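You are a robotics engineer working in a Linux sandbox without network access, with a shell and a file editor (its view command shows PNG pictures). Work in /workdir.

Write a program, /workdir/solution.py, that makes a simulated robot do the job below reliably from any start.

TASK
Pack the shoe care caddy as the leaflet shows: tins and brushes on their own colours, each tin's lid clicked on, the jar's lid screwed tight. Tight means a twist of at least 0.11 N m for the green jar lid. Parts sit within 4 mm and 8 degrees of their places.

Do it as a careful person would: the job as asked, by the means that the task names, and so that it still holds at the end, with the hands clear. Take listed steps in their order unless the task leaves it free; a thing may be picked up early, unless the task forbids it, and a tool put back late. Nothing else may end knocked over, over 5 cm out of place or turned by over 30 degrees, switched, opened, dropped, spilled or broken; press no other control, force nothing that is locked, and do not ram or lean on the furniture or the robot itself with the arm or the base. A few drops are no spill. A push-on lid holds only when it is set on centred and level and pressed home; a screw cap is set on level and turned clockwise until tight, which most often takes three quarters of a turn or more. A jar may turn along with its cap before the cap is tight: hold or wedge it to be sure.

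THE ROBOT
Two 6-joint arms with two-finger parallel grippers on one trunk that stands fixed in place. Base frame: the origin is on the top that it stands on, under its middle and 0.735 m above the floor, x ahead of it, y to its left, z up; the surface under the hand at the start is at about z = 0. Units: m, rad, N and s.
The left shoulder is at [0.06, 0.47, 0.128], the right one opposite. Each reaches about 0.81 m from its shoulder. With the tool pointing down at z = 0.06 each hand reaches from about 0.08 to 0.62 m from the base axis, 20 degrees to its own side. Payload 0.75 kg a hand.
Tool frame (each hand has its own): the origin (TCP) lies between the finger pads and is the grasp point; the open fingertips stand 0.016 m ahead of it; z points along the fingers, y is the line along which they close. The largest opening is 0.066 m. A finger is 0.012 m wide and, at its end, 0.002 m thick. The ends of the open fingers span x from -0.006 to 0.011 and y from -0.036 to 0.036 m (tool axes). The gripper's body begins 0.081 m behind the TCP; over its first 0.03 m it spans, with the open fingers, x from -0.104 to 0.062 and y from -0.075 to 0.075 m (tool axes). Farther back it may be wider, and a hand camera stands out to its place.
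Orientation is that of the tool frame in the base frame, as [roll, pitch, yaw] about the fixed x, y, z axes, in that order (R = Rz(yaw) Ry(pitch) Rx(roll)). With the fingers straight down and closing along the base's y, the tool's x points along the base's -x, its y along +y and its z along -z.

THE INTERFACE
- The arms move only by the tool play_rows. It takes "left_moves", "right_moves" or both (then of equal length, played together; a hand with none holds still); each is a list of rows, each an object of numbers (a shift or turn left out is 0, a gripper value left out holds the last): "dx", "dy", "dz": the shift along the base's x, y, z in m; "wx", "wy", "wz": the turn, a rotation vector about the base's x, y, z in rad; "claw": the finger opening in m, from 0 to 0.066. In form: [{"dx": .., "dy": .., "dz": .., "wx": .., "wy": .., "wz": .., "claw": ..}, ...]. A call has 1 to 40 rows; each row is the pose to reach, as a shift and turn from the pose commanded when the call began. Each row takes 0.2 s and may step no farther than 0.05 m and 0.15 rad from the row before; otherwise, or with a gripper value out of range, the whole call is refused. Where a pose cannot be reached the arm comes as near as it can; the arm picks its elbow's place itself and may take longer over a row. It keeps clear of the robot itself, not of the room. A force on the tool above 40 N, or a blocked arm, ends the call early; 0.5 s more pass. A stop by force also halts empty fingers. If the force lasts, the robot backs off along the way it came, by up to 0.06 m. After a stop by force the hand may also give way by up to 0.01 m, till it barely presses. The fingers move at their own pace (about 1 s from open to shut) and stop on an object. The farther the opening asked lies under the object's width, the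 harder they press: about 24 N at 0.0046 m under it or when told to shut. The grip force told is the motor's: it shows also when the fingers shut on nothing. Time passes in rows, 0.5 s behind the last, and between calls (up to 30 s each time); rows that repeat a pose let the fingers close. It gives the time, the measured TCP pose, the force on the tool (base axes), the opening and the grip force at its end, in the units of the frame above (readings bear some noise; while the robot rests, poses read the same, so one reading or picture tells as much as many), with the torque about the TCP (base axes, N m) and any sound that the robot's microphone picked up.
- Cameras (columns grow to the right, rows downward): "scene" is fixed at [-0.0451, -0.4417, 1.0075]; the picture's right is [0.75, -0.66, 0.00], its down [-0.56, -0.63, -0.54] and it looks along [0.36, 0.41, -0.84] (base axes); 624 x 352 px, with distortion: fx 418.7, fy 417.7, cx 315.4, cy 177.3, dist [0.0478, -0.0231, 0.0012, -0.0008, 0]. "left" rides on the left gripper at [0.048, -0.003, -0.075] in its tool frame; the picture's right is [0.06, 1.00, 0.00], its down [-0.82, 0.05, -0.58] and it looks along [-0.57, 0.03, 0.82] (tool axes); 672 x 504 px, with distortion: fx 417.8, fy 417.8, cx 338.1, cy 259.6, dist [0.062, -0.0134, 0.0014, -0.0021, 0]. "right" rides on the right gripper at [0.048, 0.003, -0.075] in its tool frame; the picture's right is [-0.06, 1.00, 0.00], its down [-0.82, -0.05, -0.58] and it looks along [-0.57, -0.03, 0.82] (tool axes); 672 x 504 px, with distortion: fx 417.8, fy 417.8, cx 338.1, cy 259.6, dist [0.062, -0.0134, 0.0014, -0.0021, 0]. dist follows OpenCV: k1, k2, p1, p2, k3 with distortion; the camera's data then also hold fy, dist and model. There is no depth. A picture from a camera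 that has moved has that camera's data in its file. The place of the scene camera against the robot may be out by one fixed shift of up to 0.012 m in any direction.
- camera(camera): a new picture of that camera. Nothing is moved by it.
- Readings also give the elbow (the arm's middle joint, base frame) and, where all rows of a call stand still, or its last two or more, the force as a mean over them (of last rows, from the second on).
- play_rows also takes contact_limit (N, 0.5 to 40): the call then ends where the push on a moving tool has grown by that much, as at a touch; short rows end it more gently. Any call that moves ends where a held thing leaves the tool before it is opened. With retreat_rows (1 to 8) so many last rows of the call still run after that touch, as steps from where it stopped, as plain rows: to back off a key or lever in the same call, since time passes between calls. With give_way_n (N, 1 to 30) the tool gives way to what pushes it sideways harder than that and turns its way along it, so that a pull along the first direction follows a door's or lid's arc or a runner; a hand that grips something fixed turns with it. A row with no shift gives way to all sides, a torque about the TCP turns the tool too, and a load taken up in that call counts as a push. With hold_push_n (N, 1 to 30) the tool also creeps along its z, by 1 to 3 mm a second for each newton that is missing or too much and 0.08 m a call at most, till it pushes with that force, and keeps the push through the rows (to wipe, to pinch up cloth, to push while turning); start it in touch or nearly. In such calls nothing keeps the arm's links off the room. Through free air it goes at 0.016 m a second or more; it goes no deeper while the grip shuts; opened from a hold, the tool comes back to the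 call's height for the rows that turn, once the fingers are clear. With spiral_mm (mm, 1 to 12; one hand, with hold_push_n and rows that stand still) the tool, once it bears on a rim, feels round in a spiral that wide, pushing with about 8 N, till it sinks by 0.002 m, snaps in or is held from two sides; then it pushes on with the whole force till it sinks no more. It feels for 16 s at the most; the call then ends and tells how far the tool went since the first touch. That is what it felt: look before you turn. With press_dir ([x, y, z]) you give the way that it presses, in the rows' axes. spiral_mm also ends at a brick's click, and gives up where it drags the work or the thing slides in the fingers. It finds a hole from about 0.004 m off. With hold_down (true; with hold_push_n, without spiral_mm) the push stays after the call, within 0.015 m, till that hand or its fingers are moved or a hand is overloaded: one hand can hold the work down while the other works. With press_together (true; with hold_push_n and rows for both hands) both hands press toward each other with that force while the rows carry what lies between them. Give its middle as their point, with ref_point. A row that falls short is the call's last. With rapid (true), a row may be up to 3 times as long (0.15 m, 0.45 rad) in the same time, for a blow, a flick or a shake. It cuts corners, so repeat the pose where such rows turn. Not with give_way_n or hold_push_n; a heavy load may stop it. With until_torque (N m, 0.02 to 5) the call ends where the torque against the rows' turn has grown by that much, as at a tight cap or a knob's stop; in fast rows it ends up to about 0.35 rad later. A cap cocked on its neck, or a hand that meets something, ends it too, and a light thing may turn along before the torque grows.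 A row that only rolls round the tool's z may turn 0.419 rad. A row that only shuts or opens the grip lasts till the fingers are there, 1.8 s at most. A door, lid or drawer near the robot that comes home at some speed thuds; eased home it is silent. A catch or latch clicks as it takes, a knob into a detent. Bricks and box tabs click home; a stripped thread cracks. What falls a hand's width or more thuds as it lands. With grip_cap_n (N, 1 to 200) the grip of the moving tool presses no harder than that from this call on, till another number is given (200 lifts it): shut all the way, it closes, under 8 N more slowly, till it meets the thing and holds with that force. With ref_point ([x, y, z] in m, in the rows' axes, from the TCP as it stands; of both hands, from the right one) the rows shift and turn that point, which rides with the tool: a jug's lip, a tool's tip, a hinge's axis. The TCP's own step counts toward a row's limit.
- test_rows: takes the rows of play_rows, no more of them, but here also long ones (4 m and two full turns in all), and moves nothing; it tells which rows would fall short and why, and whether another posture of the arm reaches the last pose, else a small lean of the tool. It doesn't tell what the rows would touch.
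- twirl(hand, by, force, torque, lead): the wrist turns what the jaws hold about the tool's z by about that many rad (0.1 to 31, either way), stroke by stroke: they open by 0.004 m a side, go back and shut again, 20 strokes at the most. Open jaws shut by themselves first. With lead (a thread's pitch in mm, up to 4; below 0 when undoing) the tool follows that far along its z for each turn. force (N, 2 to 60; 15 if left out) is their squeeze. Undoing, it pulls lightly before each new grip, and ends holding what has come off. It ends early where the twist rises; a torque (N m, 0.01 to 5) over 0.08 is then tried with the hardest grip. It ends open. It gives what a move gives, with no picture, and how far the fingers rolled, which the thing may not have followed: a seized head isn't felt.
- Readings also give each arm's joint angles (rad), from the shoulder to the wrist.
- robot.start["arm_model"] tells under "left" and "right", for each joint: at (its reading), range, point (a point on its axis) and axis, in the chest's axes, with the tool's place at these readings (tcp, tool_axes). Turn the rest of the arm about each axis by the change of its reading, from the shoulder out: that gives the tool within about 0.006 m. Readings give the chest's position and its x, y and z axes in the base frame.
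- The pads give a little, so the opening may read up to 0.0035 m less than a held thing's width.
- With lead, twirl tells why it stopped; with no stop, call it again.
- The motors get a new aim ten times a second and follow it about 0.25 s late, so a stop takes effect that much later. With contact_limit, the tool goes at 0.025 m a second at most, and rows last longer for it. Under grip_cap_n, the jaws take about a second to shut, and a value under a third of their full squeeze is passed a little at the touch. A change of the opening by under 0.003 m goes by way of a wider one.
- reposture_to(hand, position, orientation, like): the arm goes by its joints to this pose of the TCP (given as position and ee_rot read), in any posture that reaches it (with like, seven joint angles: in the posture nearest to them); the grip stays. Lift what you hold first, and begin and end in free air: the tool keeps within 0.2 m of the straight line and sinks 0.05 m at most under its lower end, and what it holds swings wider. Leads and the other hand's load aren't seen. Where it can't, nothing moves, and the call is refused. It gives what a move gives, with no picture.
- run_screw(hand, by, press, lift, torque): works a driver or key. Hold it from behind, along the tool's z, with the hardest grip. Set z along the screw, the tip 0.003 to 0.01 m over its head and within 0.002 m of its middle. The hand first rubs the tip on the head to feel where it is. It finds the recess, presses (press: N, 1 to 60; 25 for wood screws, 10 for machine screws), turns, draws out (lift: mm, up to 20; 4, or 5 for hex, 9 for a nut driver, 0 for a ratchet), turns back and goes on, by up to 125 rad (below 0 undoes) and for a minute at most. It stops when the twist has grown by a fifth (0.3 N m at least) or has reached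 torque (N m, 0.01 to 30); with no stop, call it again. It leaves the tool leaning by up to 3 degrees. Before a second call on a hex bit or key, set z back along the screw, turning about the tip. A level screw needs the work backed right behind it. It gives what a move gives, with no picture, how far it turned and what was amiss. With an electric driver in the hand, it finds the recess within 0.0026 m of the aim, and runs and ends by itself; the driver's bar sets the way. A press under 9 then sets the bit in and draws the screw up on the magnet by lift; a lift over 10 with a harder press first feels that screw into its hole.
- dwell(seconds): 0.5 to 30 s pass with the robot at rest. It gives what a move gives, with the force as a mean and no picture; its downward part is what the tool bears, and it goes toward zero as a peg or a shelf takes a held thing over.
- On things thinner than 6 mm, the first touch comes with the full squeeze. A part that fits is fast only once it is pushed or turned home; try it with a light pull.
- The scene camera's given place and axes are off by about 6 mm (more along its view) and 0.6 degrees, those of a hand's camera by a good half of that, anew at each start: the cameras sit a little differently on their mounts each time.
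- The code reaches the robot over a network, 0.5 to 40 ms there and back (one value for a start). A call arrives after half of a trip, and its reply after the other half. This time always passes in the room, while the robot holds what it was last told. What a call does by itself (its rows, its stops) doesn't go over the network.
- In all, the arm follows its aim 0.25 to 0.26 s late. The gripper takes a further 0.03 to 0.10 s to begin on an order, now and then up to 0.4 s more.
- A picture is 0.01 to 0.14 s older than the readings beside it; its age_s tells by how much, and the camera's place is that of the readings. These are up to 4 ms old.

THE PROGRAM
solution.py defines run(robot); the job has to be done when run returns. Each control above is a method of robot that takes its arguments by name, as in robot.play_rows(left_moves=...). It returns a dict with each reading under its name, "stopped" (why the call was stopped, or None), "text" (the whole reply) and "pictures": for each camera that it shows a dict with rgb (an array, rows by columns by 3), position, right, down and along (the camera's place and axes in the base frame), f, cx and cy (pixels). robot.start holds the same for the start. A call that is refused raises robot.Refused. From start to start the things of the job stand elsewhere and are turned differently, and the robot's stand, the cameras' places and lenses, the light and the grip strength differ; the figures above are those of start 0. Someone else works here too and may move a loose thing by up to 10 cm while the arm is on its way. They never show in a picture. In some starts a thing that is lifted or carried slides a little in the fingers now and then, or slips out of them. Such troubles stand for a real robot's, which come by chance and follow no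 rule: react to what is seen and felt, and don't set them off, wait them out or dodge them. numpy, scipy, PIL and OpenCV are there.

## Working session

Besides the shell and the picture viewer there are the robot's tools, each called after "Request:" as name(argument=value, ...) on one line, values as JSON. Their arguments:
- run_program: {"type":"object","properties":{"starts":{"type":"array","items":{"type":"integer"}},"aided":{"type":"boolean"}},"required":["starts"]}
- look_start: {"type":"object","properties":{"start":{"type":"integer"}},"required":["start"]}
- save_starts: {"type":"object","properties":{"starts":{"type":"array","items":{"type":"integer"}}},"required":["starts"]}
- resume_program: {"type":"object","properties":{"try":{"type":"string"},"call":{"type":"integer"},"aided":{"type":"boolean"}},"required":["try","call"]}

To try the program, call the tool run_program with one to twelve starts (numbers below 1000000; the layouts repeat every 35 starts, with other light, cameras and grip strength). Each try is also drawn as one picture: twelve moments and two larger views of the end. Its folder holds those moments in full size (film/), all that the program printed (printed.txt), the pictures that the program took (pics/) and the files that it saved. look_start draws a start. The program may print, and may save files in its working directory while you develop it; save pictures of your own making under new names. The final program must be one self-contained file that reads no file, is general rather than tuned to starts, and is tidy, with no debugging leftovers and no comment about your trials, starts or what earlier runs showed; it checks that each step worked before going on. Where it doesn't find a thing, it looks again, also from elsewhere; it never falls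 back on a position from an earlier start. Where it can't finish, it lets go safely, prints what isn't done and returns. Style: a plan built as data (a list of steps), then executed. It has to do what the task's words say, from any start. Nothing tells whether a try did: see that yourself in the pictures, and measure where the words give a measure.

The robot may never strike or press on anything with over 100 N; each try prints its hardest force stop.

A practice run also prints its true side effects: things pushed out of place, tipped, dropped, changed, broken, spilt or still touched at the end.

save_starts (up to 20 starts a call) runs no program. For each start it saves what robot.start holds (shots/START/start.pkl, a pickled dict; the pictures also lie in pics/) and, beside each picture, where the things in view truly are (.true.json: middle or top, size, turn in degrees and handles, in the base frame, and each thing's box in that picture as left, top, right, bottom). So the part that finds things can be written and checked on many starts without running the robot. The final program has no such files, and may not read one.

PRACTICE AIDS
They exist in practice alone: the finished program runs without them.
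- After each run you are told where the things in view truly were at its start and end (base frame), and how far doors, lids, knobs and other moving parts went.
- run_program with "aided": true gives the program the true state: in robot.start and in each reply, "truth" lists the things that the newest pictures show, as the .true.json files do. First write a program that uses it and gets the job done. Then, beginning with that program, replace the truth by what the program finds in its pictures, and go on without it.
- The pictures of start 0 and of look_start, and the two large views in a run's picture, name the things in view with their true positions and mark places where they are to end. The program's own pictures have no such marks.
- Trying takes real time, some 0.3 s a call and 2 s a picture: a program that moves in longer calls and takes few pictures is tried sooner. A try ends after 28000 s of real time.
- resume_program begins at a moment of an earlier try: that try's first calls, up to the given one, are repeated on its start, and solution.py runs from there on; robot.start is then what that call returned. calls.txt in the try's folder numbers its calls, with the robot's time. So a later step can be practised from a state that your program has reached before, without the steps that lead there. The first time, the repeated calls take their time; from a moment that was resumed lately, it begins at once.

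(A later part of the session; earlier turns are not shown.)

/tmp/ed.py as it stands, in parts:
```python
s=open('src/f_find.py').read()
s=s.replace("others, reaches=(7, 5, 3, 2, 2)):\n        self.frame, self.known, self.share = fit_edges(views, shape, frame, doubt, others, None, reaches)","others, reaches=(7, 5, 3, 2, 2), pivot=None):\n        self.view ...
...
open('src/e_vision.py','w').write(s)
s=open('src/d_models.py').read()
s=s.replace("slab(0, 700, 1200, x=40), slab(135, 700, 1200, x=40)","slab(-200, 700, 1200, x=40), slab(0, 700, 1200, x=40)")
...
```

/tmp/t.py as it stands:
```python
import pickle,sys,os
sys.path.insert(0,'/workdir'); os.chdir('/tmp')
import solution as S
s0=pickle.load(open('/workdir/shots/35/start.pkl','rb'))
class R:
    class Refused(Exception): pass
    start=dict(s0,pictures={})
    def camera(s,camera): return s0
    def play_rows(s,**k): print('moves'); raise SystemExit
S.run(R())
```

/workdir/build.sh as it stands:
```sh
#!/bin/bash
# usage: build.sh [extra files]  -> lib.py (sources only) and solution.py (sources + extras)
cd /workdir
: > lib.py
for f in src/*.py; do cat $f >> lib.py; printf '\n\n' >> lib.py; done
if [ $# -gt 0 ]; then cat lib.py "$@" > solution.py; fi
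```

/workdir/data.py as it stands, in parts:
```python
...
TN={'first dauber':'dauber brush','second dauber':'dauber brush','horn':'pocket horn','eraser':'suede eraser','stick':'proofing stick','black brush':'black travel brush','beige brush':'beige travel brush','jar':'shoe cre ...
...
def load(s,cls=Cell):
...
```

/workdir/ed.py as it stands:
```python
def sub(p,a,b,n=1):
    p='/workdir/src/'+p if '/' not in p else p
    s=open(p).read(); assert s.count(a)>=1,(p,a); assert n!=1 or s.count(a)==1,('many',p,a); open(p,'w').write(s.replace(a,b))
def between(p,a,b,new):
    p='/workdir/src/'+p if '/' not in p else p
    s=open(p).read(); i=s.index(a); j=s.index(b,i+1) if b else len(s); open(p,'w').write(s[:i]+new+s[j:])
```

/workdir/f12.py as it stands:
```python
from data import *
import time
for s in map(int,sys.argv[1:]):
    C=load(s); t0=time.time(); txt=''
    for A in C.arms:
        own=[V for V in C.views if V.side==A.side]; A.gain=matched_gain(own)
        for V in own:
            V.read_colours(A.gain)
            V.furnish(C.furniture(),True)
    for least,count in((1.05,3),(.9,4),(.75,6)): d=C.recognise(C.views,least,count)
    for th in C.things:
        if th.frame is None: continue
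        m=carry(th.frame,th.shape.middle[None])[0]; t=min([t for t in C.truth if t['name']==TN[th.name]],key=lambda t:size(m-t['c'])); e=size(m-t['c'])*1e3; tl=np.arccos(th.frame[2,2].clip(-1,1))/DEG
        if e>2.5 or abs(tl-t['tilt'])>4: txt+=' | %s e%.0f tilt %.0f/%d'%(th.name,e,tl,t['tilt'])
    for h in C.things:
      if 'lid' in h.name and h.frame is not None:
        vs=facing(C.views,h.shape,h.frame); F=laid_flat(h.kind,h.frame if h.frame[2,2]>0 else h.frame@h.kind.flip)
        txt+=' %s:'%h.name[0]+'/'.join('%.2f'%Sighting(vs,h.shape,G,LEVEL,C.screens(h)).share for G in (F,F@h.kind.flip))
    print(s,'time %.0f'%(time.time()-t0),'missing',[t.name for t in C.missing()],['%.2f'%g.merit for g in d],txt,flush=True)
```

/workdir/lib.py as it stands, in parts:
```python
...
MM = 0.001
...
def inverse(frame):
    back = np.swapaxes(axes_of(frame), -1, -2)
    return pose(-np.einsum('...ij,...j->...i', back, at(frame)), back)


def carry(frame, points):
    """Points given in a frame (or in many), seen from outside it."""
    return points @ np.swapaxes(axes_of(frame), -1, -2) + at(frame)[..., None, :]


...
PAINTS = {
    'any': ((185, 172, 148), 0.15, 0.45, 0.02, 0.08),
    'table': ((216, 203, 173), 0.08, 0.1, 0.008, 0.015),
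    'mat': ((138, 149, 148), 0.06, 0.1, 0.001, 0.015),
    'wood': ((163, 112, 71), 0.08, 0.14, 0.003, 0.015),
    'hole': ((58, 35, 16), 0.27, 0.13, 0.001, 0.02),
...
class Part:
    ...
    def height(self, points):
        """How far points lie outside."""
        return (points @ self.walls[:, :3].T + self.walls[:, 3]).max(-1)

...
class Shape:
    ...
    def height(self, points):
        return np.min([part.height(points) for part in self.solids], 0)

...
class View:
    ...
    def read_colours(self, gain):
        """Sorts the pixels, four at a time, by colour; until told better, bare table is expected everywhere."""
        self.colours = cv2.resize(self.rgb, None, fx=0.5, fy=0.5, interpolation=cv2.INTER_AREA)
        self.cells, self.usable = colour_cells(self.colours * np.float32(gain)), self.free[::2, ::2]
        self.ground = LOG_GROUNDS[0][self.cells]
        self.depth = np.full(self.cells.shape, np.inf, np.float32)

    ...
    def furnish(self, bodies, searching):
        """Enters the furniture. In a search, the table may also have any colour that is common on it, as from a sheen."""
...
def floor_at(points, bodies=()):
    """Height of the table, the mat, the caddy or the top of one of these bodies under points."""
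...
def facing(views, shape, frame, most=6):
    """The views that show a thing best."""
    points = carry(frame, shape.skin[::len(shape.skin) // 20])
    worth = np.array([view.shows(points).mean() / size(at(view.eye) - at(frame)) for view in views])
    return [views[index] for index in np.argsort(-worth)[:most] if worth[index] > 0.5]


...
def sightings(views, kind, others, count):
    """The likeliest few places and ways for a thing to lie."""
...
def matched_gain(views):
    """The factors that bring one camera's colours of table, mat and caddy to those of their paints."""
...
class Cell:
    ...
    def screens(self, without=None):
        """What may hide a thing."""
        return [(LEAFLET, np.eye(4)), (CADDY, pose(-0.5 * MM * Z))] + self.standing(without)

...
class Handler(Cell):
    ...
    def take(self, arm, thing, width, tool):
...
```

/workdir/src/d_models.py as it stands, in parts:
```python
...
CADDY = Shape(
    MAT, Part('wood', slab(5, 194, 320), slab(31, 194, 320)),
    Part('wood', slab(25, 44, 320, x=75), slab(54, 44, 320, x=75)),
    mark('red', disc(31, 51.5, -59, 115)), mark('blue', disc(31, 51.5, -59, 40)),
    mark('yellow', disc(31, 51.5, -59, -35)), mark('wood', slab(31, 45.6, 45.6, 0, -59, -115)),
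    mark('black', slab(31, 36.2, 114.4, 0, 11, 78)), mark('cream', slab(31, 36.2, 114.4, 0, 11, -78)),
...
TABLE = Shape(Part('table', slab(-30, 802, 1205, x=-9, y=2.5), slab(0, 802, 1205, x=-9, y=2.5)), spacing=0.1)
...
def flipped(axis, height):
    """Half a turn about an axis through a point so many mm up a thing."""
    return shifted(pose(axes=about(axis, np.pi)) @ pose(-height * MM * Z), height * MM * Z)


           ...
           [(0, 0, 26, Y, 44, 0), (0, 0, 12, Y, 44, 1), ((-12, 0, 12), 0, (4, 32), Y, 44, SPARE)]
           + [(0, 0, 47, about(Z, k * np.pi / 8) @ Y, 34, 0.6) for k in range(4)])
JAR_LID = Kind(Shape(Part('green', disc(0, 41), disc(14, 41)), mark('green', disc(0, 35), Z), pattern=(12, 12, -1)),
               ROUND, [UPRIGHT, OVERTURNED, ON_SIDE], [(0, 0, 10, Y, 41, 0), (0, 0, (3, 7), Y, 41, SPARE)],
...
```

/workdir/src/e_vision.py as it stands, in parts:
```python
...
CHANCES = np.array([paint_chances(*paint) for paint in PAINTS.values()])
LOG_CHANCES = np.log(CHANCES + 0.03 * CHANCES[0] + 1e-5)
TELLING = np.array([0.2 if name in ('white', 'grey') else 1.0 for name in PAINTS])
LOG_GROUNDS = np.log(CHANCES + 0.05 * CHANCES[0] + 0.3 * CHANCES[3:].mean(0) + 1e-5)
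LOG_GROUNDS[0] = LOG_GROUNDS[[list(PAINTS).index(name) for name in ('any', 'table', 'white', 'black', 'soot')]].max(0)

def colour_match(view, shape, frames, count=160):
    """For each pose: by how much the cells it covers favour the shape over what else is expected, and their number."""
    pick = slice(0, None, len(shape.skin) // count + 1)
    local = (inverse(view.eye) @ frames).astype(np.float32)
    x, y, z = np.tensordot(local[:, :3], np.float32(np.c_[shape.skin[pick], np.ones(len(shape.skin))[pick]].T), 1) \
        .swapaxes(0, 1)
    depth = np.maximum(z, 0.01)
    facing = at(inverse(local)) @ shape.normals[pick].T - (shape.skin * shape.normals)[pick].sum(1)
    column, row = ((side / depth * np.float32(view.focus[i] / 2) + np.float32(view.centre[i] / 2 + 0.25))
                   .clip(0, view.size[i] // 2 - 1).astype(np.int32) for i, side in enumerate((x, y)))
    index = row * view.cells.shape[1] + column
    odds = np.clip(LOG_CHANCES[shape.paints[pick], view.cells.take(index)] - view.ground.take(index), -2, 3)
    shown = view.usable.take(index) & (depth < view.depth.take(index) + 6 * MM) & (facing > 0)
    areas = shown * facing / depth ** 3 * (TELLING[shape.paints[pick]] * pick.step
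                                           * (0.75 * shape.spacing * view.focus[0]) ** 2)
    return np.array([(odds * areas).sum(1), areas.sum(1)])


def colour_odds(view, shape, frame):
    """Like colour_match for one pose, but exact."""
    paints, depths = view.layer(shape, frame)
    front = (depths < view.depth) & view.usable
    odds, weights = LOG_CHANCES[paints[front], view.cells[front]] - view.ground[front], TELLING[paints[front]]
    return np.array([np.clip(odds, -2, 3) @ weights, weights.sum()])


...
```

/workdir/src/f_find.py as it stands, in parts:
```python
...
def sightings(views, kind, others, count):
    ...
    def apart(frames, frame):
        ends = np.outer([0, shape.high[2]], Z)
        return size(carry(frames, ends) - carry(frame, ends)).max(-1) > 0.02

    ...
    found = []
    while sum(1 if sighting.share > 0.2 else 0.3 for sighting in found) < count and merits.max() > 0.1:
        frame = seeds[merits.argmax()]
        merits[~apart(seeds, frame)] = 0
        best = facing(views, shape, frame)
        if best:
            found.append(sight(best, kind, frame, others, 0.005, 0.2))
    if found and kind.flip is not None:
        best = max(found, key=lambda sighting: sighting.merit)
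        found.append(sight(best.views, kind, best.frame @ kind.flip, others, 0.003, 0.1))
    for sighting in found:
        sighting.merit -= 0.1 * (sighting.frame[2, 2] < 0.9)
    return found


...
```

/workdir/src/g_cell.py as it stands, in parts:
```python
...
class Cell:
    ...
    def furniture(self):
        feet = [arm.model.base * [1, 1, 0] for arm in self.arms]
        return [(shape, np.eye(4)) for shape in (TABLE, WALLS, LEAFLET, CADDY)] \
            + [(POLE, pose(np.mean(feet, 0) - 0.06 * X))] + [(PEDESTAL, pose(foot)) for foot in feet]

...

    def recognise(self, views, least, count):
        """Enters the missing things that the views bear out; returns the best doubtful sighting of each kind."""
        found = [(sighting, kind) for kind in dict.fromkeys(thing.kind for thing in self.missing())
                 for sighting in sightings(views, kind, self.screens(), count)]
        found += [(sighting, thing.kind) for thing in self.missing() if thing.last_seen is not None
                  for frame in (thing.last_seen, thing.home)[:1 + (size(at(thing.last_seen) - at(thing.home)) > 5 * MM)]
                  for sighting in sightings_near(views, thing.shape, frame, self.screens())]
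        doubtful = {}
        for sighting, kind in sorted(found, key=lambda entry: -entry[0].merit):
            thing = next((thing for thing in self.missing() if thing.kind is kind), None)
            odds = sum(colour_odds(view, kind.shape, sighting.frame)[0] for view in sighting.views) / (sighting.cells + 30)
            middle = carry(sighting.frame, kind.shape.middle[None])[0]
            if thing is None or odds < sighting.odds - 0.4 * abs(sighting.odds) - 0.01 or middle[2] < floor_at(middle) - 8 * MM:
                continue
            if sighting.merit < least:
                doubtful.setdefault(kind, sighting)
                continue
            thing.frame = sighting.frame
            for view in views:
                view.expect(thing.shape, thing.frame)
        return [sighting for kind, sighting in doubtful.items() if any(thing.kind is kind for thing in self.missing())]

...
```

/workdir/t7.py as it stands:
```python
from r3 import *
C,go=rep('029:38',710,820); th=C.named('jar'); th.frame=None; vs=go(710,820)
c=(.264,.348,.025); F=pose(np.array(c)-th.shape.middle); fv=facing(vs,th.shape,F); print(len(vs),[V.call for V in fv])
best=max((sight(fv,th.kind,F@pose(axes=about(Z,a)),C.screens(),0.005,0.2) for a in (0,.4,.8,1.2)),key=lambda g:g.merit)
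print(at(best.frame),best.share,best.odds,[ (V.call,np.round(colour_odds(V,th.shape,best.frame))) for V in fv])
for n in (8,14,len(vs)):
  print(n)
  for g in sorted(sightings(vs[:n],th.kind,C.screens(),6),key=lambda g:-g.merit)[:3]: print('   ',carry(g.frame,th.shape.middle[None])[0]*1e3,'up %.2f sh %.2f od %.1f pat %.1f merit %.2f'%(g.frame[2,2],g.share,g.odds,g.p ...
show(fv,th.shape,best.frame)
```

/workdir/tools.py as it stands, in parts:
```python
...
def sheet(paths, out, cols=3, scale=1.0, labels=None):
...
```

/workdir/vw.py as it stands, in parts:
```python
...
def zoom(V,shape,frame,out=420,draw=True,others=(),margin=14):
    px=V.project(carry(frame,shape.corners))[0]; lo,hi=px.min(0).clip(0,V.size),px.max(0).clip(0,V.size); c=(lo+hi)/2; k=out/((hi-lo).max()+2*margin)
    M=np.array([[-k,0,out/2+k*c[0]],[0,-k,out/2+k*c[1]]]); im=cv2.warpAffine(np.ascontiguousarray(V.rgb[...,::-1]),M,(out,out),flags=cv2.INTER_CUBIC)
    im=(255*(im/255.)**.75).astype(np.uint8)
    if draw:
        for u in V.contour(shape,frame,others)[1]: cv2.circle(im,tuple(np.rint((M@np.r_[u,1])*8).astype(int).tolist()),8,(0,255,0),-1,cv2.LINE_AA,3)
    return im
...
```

View /workdir/v/a.png

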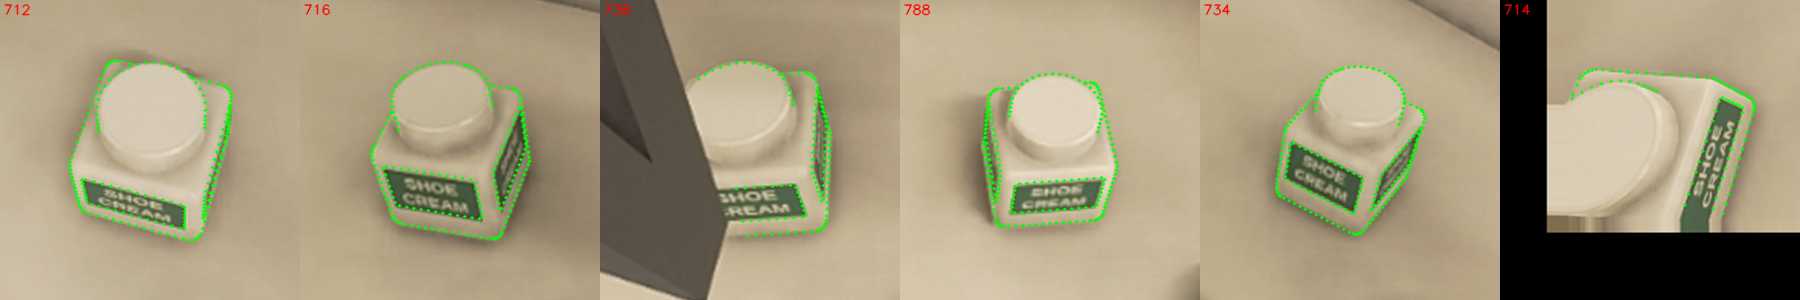

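```bash
cd /workdir && cat > e1.py <<'E'
from ed import *
sub('e_vision.py',"""TELLING = np.array([0.2 if name in ('white', 'grey') else 1.0 for name in PAINTS])
""","""PALE = np.isin(list(PAINTS), ('white', 'grey'))  # paints that look much like the table
TELLING = np.where(PALE, 0.2, 1.0)
WORST_ODDS = np.where(PALE[:, None] & (CHANCES > 1e-3), -0.3, -2).astype(np.float32)
""")
sub('e_vision.py',"""def colour_match(view""","""def paint_odds(paints, cells, ground):
    \"\"\"How much better paints explain colours than what else is expected there.\"\"\"
    return np.clip(LOG_CHANCES[paints, cells] - ground, WORST_ODDS[paints, cells], 3)


def colour_match(view""")
sub('e_vision.py',"np.clip(LOG_CHANCES[shape.paints[pick], view.cells.take(index)] - view.ground.take(index), -2, 3)","paint_odds(shape.paints[pick], view.cells.take(index), view.ground.take(index))")
sub('e_vision.py',"""    odds, weights = LOG_CHANCES[paints[front], view.cells[front]] - view.ground[front], TELLING[paints[front]]
    return np.array([np.clip(odds, -2, 3) @ weights, weights.sum()])""","""    weights = TELLING[paints[front]]
    return np.array([paint_odds(paints[front], view.cells[front], view.ground[front]) @ weights, weights.sum()])""")
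sub('g_cell.py',"""            middle = carry(sighting.frame, kind.shape.middle[None])[0]
            if thing is None or odds < sighting.odds - 0.4 * abs(sighting.odds) - 0.01 or middle[2] < floor_at(middle) - 8 * MM:
                continue
""","""            if thing is None or odds < sighting.odds - 0.4 * abs(sighting.odds) - 0.01 or not self.roomy(kind, sighting.frame):
                continue
""")
sub('g_cell.py',"""    def recognise(self""","""    def roomy(self, kind, frame):
        \"\"\"Whether a thing could lie so: over the table, and not inside the furniture.\"\"\"
        middle = carry(frame, kind.shape.middle[None])
        heights = [shape.height(carry(inverse(place), middle))[0] for shape, place in self.furniture() if shape is not CADDY]
        return TABLE.height(middle * [1, 1, 0] - 0.01 * Z)[0] < 0 < min(heights) and middle[0, 2] > floor_at(middle[0]) - 8 * MM

    def recognise(self""")
E
python3 e1.py && ./build.sh dev0.py && OMP_NUM_THREADS=1 python3 t7.py && ./par.sh f12.py
```

```text
51 [712, 716, 738, 788, 734, 714]
[ 0.3  0.3 -0. ] 0.8672373886242373 0.2591056355278479 [(712, array([ 69., 413.])), (716, array([125., 488.])), (738, array([ 20., 341.])), (788, array([ 52., 247.])), (734, array([134., 328.])), (714, array([280., 777.]))]
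8
    [264.2 348.1  24.4] up 1.00 sh 0.83 od 0.3 pat 0.0 merit 0.88
    [258.7 360.9  24.5] up -1.00 sh 0.29 od -0.3 pat 0.0 merit 0.14
    [223.9 344.1  22. ] up -0.00 sh 0.19 od -0.9 pat 0.0 merit -0.09
14
    [264.4 348.1  24.3] up 1.00 sh 0.88 od 0.2 pat 0.0 merit 0.91
51
    [264.3 348.3  24.3] up 1.00 sh 0.88 od 0.2 pat 0.0 merit 0.92
    [-352.3 -594.3   22. ] up -0.00 sh 0.15 od 0.8 pat 0.0 merit 0.20
    [-240.8 -618.1   22.9] up 0.02 sh 0.13 od 0.3 pat 0.0 merit 0.08
0 time 23 missing [] []  | blue lid e6 tilt 8/0 j:0.78/0.53 r:0.83/0.69 b:0.57/0.54 y:0.49/0.54
1 time 29 missing ['jar'] ['0.73']  | red lid e26 tilt 90/0 j:0.59/0.46 r:0.41/0.39 b:0.89/0.71 y:0.88/0.62
2 time 26 missing [] []  | red lid e3 tilt 12/16 j:0.80/0.54 r:0.46/0.58 b:0.88/0.68 y:0.73/0.58
3 time 34 missing [] []  | black brush e4 tilt 5/8 | jar lid e3 tilt 8/0 | red lid e3 tilt 13/14 j:0.78/0.51 r:0.45/0.57 b:0.88/0.58 y:0.48/0.51
5 time 22 missing [] []  | black brush e23 tilt 0/0 | jar lid e2 tilt 6/0 j:0.84/0.56 r:0.82/0.65 b:0.49/0.48 y:0.74/0.74
6 time 22 missing [] []  j:0.85/0.58 r:0.92/0.71 b:0.90/0.66 y:0.60/0.56
8 time 24 missing [] []  | red lid e7 tilt 2/15 | blue tin e3 tilt 0/0 j:0.46/0.41 r:0.49/0.54 b:0.55/0.50 y:0.88/0.62
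9 time 25 missing [] []  | jar lid e2 tilt 7/0 j:0.77/0.53 r:0.82/0.78 b:0.90/0.66 y:0.75/0.57
12 time 20 missing [] []  j:0.66/0.48 r:0.79/0.66 b:0.56/0.56 y:0.81/0.67
21 time 24 missing [] []  | blue lid e2 tilt 8/14 j:0.70/0.56 r:0.93/0.63 b:0.42/0.62 y:0.51/0.52
27 time 23 missing ['blue lid'] ['0.71']  | jar lid e2 tilt 5/0 j:0.81/0.54 r:0.63/0.69 y:0.86/0.65
29 time 19 missing [] []  | red lid e1 tilt 7/13 | yellow lid e6 tilt 9/0 j:0.73/0.58 r:0.56/0.54 b:0.65/0.64 y:0.47/0.56
```

```bash
cd /workdir && cat > t7.py <<'E'
from data import *
from rp import zoom,sheet
ims=[]
for s,name in ((1,'red lid'),(5,'black brush'),(1,'jar')):
    C=load(s)
    for A in C.arms:
        own=[V for V in C.views if V.side==A.side]; A.gain=matched_gain(own)
        for V in own:
            V.read_colours(A.gain); V.furnish(C.furniture(),True)
    th=[t for t in C.things if t.name==name][0]
    for least,count in ((1.05,3),(.9,4),(.75,6)):
        if th.frame is None:
          gs=sorted(sightings(C.views,th.kind,C.screens(),count),key=lambda g:-g.merit)[:3]
          print(s,least,[(np.round(carry(g.frame,th.shape.middle[None])[0]*1e3),'up %.1f sh %.2f od %.1f pat %.1f m %.2f'%(g.frame[2,2],g.share,g.odds,g.pattern,g.merit)) for g in gs])
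        d=C.recognise(C.views,least,count)
    F=th.frame if th.frame is not None else gs[0].frame
    print([ (t['c']*1e3,t['tilt']) for t in C.truth if t['name']==TN[name]])
    vs=facing(C.views,th.shape,F); ims+=[zoom(V,th.shape,F,260,margin=40) for V in (vs*3)[:5]]
sheet(ims,'v/a.png',5)
E
OMP_NUM_THREADS=1 python3 t7.py
```

```text
1 1.05 [(array([  6., 201.,  35.]), 'up 0.0 sh 0.42 od 1.3 pat 0.2 m 0.77'), (array([ 18., 208.,  13.]), 'up -1.0 sh 0.69 od 2.0 pat -0.5 m 0.50'), (array([ 14., 204.,  16.]), 'up -0.5 sh 0.45 od 1.8 pat -0.5 m 0.11')]
1 0.9 [(array([  9., 198.,  35.]), 'up 0.0 sh 0.41 od 1.2 pat 0.2 m 0.76'), (array([ 17., 208.,  13.]), 'up -1.0 sh 0.72 od 2.0 pat -0.5 m 0.52'), (array([ 19., 211.,  11.]), 'up -1.0 sh 0.66 od 2.0 pat -0.5 m 0.35')]
1 0.75 [(array([  9., 198.,  35.]), 'up 0.0 sh 0.41 od 1.2 pat 0.2 m 0.76'), (array([ 17., 208.,  13.]), 'up -1.0 sh 0.72 od 2.0 pat -0.5 m 0.52'), (array([ 19., 211.,  11.]), 'up -1.0 sh 0.66 od 2.0 pat -0.5 m 0.35')]
[(array([ 18., 208.,  13.]), 0)]
5 1.05 [(array([-103., -232.,   25.]), 'up 1.0 sh 0.71 od 1.8 pat 0.0 m 1.06'), (array([ -98., -231.,   25.]), 'up 1.0 sh 0.69 od 1.7 pat 0.0 m 1.02'), (array([-101., -230.,   13.]), 'up -1.0 sh 0.55 od 1.6 pat 0.2 m 0.88')]
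[(array([-125., -237.,   25.]), 0)]
1 1.05 [(array([190., 279.,  31.]), 'up 1.0 sh 0.65 od 0.8 pat 0.0 m 0.72'), (array([192., 286.,  25.]), 'up -1.0 sh 0.53 od 0.7 pat 0.0 m 0.56'), (array([185., 393.,  27.]), 'up 0.9 sh 0.26 od -0.0 pat 0.0 m 0.25')]
1 0.9 [(array([192., 284.,  25.]), 'up -1.0 sh 0.59 od 0.7 pat 0.0 m 0.62'), (array([197., 293.,  25.]), 'up 1.0 sh 0.48 od 0.5 pat 0.0 m 0.58'), (array([189., 300.,  19.]), 'up -0.9 sh 0.44 od 0.1 pat 0.0 m 0.25')]
1 0.75 [(array([191., 284.,  25.]), 'up -1.0 sh 0.73 od 1.0 pat 0.0 m 0.73'), (array([190., 279.,  31.]), 'up 1.0 sh 0.64 od 0.9 pat 0.0 m 0.71'), (array([187., 286.,  21.]), 'up -0.1 sh 0.46 od -0.4 pat 0.0 m 0.29')]
[(array([192., 284.,  28.]), 12)]
```

View /workdir/v/a.png

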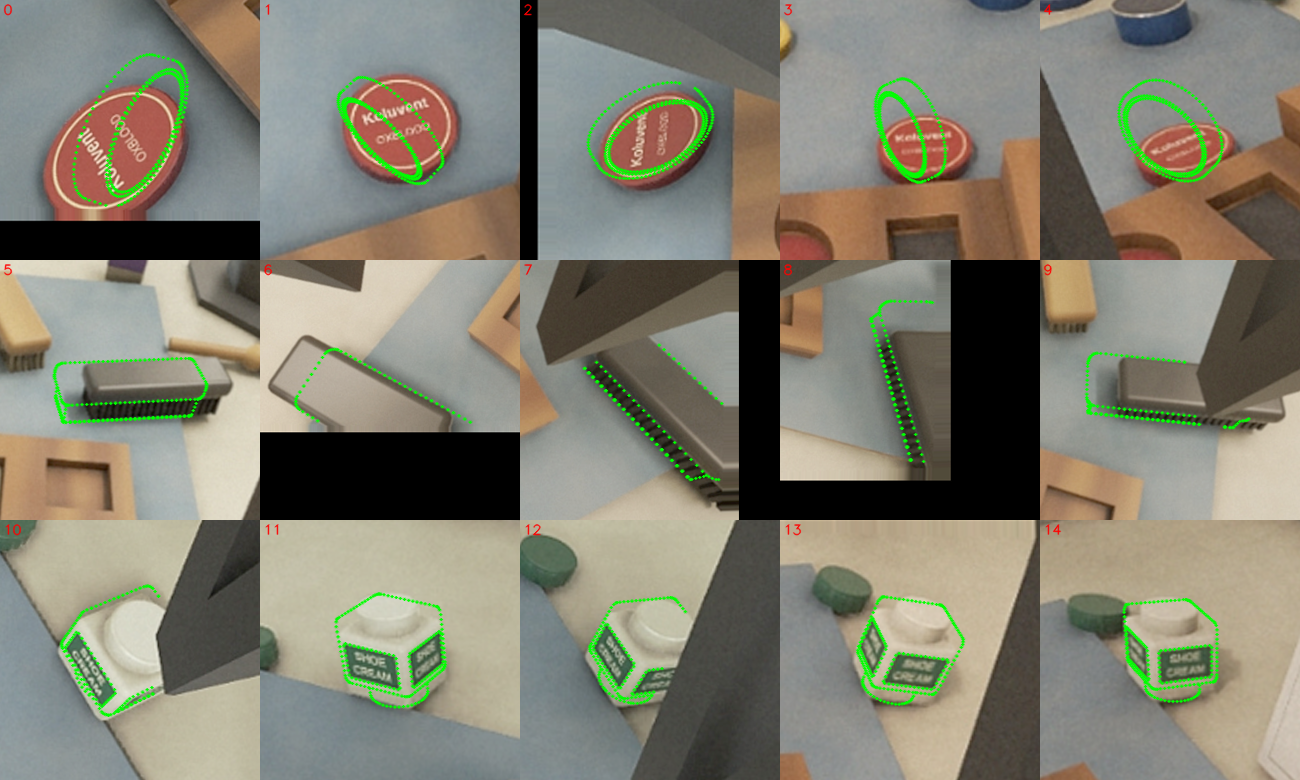

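```bash
cd /workdir && python3 - <<'E'
import json,collections
T=json.load(open('truth_all.json'))
c=collections.defaultdict(list)
for k,v in (T.items() if isinstance(T,dict) else enumerate(T)):
    for t in (v.values() if isinstance(v,dict) else v):
        if isinstance(t,dict) and 'tilt' in t: c[t['name']].append(t['tilt'])
for k,v in c.items(): print(k,len(v),sorted(collections.Counter(int(round(x/5)*5) for x in v).items()))
E
cat data.py | head -40
```

```text
red wax tin 40 [(0, 33), (10, 4), (15, 2), (20, 1)]
blue wax tin 40 [(0, 33), (10, 2), (15, 4), (20, 1)]
yellow wax tin 40 [(0, 27), (10, 4), (15, 7), (20, 2)]
shoe cream jar 39 [(0, 32), (10, 5), (15, 2)]
black travel brush 39 [(0, 28), (5, 2), (10, 7), (15, 2)]
beige travel brush 40 [(0, 28), (5, 4), (10, 6), (80, 2)]
dauber brush 80 [(0, 72), (85, 7), (90, 1)]
pocket horn 39 [(0, 39)]
suede eraser 40 [(0, 28), (90, 9), (95, 2), (100, 1)]
proofing stick 39 [(0, 30), (90, 9)]
red wax lid 40 [(0, 26), (10, 4), (15, 10)]
blue wax lid 40 [(0, 29), (10, 4), (15, 7)]
yellow wax lid 40 [(0, 22), (10, 6), (15, 12)]
green jar lid 40 [(0, 33), (10, 2), (15, 3), (20, 2)]
drying block 13 [(0, 13)]
shoe care caddy 27 [(0, 27)]
blue work board 3 [(0, 3)]
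import pickle,cv2,numpy as np,sys,json
import lib
from lib import *
np.set_printoptions(linewidth=200,suppress=True,precision=1)
STARTS=[0,1,2,3,5,6,8,9,12,21,27,29]
TN={'first dauber':'dauber brush','second dauber':'dauber brush','horn':'pocket horn','eraser':'suede eraser','stick':'proofing stick','black brush':'black travel brush','beige brush':'beige travel brush','jar':'shoe cream jar','jar lid':'green jar lid','block':'drying block'}
for c in('red','blue','yellow'): TN[c+' tin']=c+' wax tin'; TN[c+' lid']=c+' wax lid'
def setq(A,q):
    z=np.zeros(7); z[REAL_JOINTS]=q*A.mirror; A.reply=dict(A.reply,**{A.side+'_joint angles':z})
def pic(d,c):
    p=dict(d['pictures'][c]); p['rgb']=cv2.imdecode(np.frombuffer(p['png'],np.uint8),1)[...,::-1].copy(); return p
def load(s,cls=Cell):
    D=f'runs/011_start{s}/'; log=pickle.load(open(D+'log.pkl','rb')); sv=pickle.load(open(D+'survey.pkl','rb'))
    class R: start=dict(log[0],pictures={c:pic(log[0],c) for c in log[0]['pictures']})
    C=cls(R()); C.views=[]; by={A.side:A for A in C.arms}
    for A,e in zip(C.arms,sv['errors']): A.model.errors=e
    for v in sv['views']:
        A=by[v['side']]; exp=A.model.expect(v['q'])[0]; V=View(pic(log[v['i']],A.side),v['eye'] if v['share']>.75 else exp); V.side=A.side; V.miss=twist_between(exp,V.eye); V.share=v['share']; V.q,V.oq=v['q'],v['oq']
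        T=V.eye@inverse(A.model.mount); V.block([carry(T,(c+Y*.033)*[1,k,1]) for c in FINGER for k in(1,-1)]); A.gain=v['gain']; V.read_colours(A.gain); C.views.append(V)
    for A in C.arms:
        px=[[],[],[]]; vs=[V for V in C.views if V.side==A.side]
        for V in vs:
            lab=np.zeros(V.cells.shape,int)
            for S in (TABLE,LEAFLET,CADDY):
                p,f=V.expect(S,np.eye(4)); lab[f]=p[f]
            for k in range(3): px[k].append(V.colours[(lab==k+1)&V.usable&(V.depth<.55)][::7])
        A.gain=np.exp(np.mean([np.log(np.array(c)/np.median(np.vstack(p),0)) for c,p in zip([(205,197,175),(130,139,138),(148,100,62)],px)],0))
        for V in vs: V.read_colours(A.gain)
    L,R=C.arms; off=(L.shoulder-L.model.base+R.shoulder-R.model.base)/2
    C.off=np.array([min((.358,.308),key=lambda x:abs(x-off[0])),min((.042,-.008),key=lambda x:abs(x-off[1])),0]); T={}
    for d in log:
        for t in d.get('truth') or []: T[t['name'],tuple(t['centre'])]=dict(t,c=np.array(t['centre'])-C.off)
    C.truth=list(T.values()); C.bodies=C.furniture
    return C
```

```bash
cd /workdir && cat > e1.py <<'E'
from ed import *
sub('f_find.py',"ends = np.outer([0, shape.high[2]], Z)","ends = np.outer([0, max(shape.high[2], 0.03)], Z)")
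sub('f_find.py',"""        best = max(found, key=lambda sighting: sighting.merit)
        found.append(""","""        best = max(found, key=lambda sighting: sighting.merit - sighting.pattern)
        found.append(""")
sub('d_models.py',"for k in range(4)])\nJAR_LID","for k in range(4)], flip=flipped(X, 22.7))\nJAR_LID")
E
python3 e1.py && ./build.sh dev0.py && sed -i '/for h in C.things:/,/Sighting(vs,h.shape/d' f12.py && ./par.sh f12.py
```

```text
0 time 19 missing [] [] 
1 time 21 missing [] [] 
2 time 18 missing [] []  | yellow lid e6 tilt 3/15
3 time 29 missing [] []  | yellow lid e4 tilt 5/15
5 time 22 missing [] []  | black brush e23 tilt 0/0
6 time 24 missing [] [] 
8 time 21 missing [] []  | red lid e3 tilt 13/15 | blue tin e3 tilt 0/0
9 time 18 missing [] [] 
12 time 16 missing [] [] 
21 time 19 missing [] [] 
27 time 18 missing [] [] 
29 time 17 missing [] []  | red lid e1 tilt 8/13
```

```bash
cd /workdir && echo "dict()" > dev.cfg && ./build.sh dev0.py && python3 /tmp/t.py && mkdir -p bak/c11a && cp src/*.py dev0.py bak/c11a/
```

```text
moves
```

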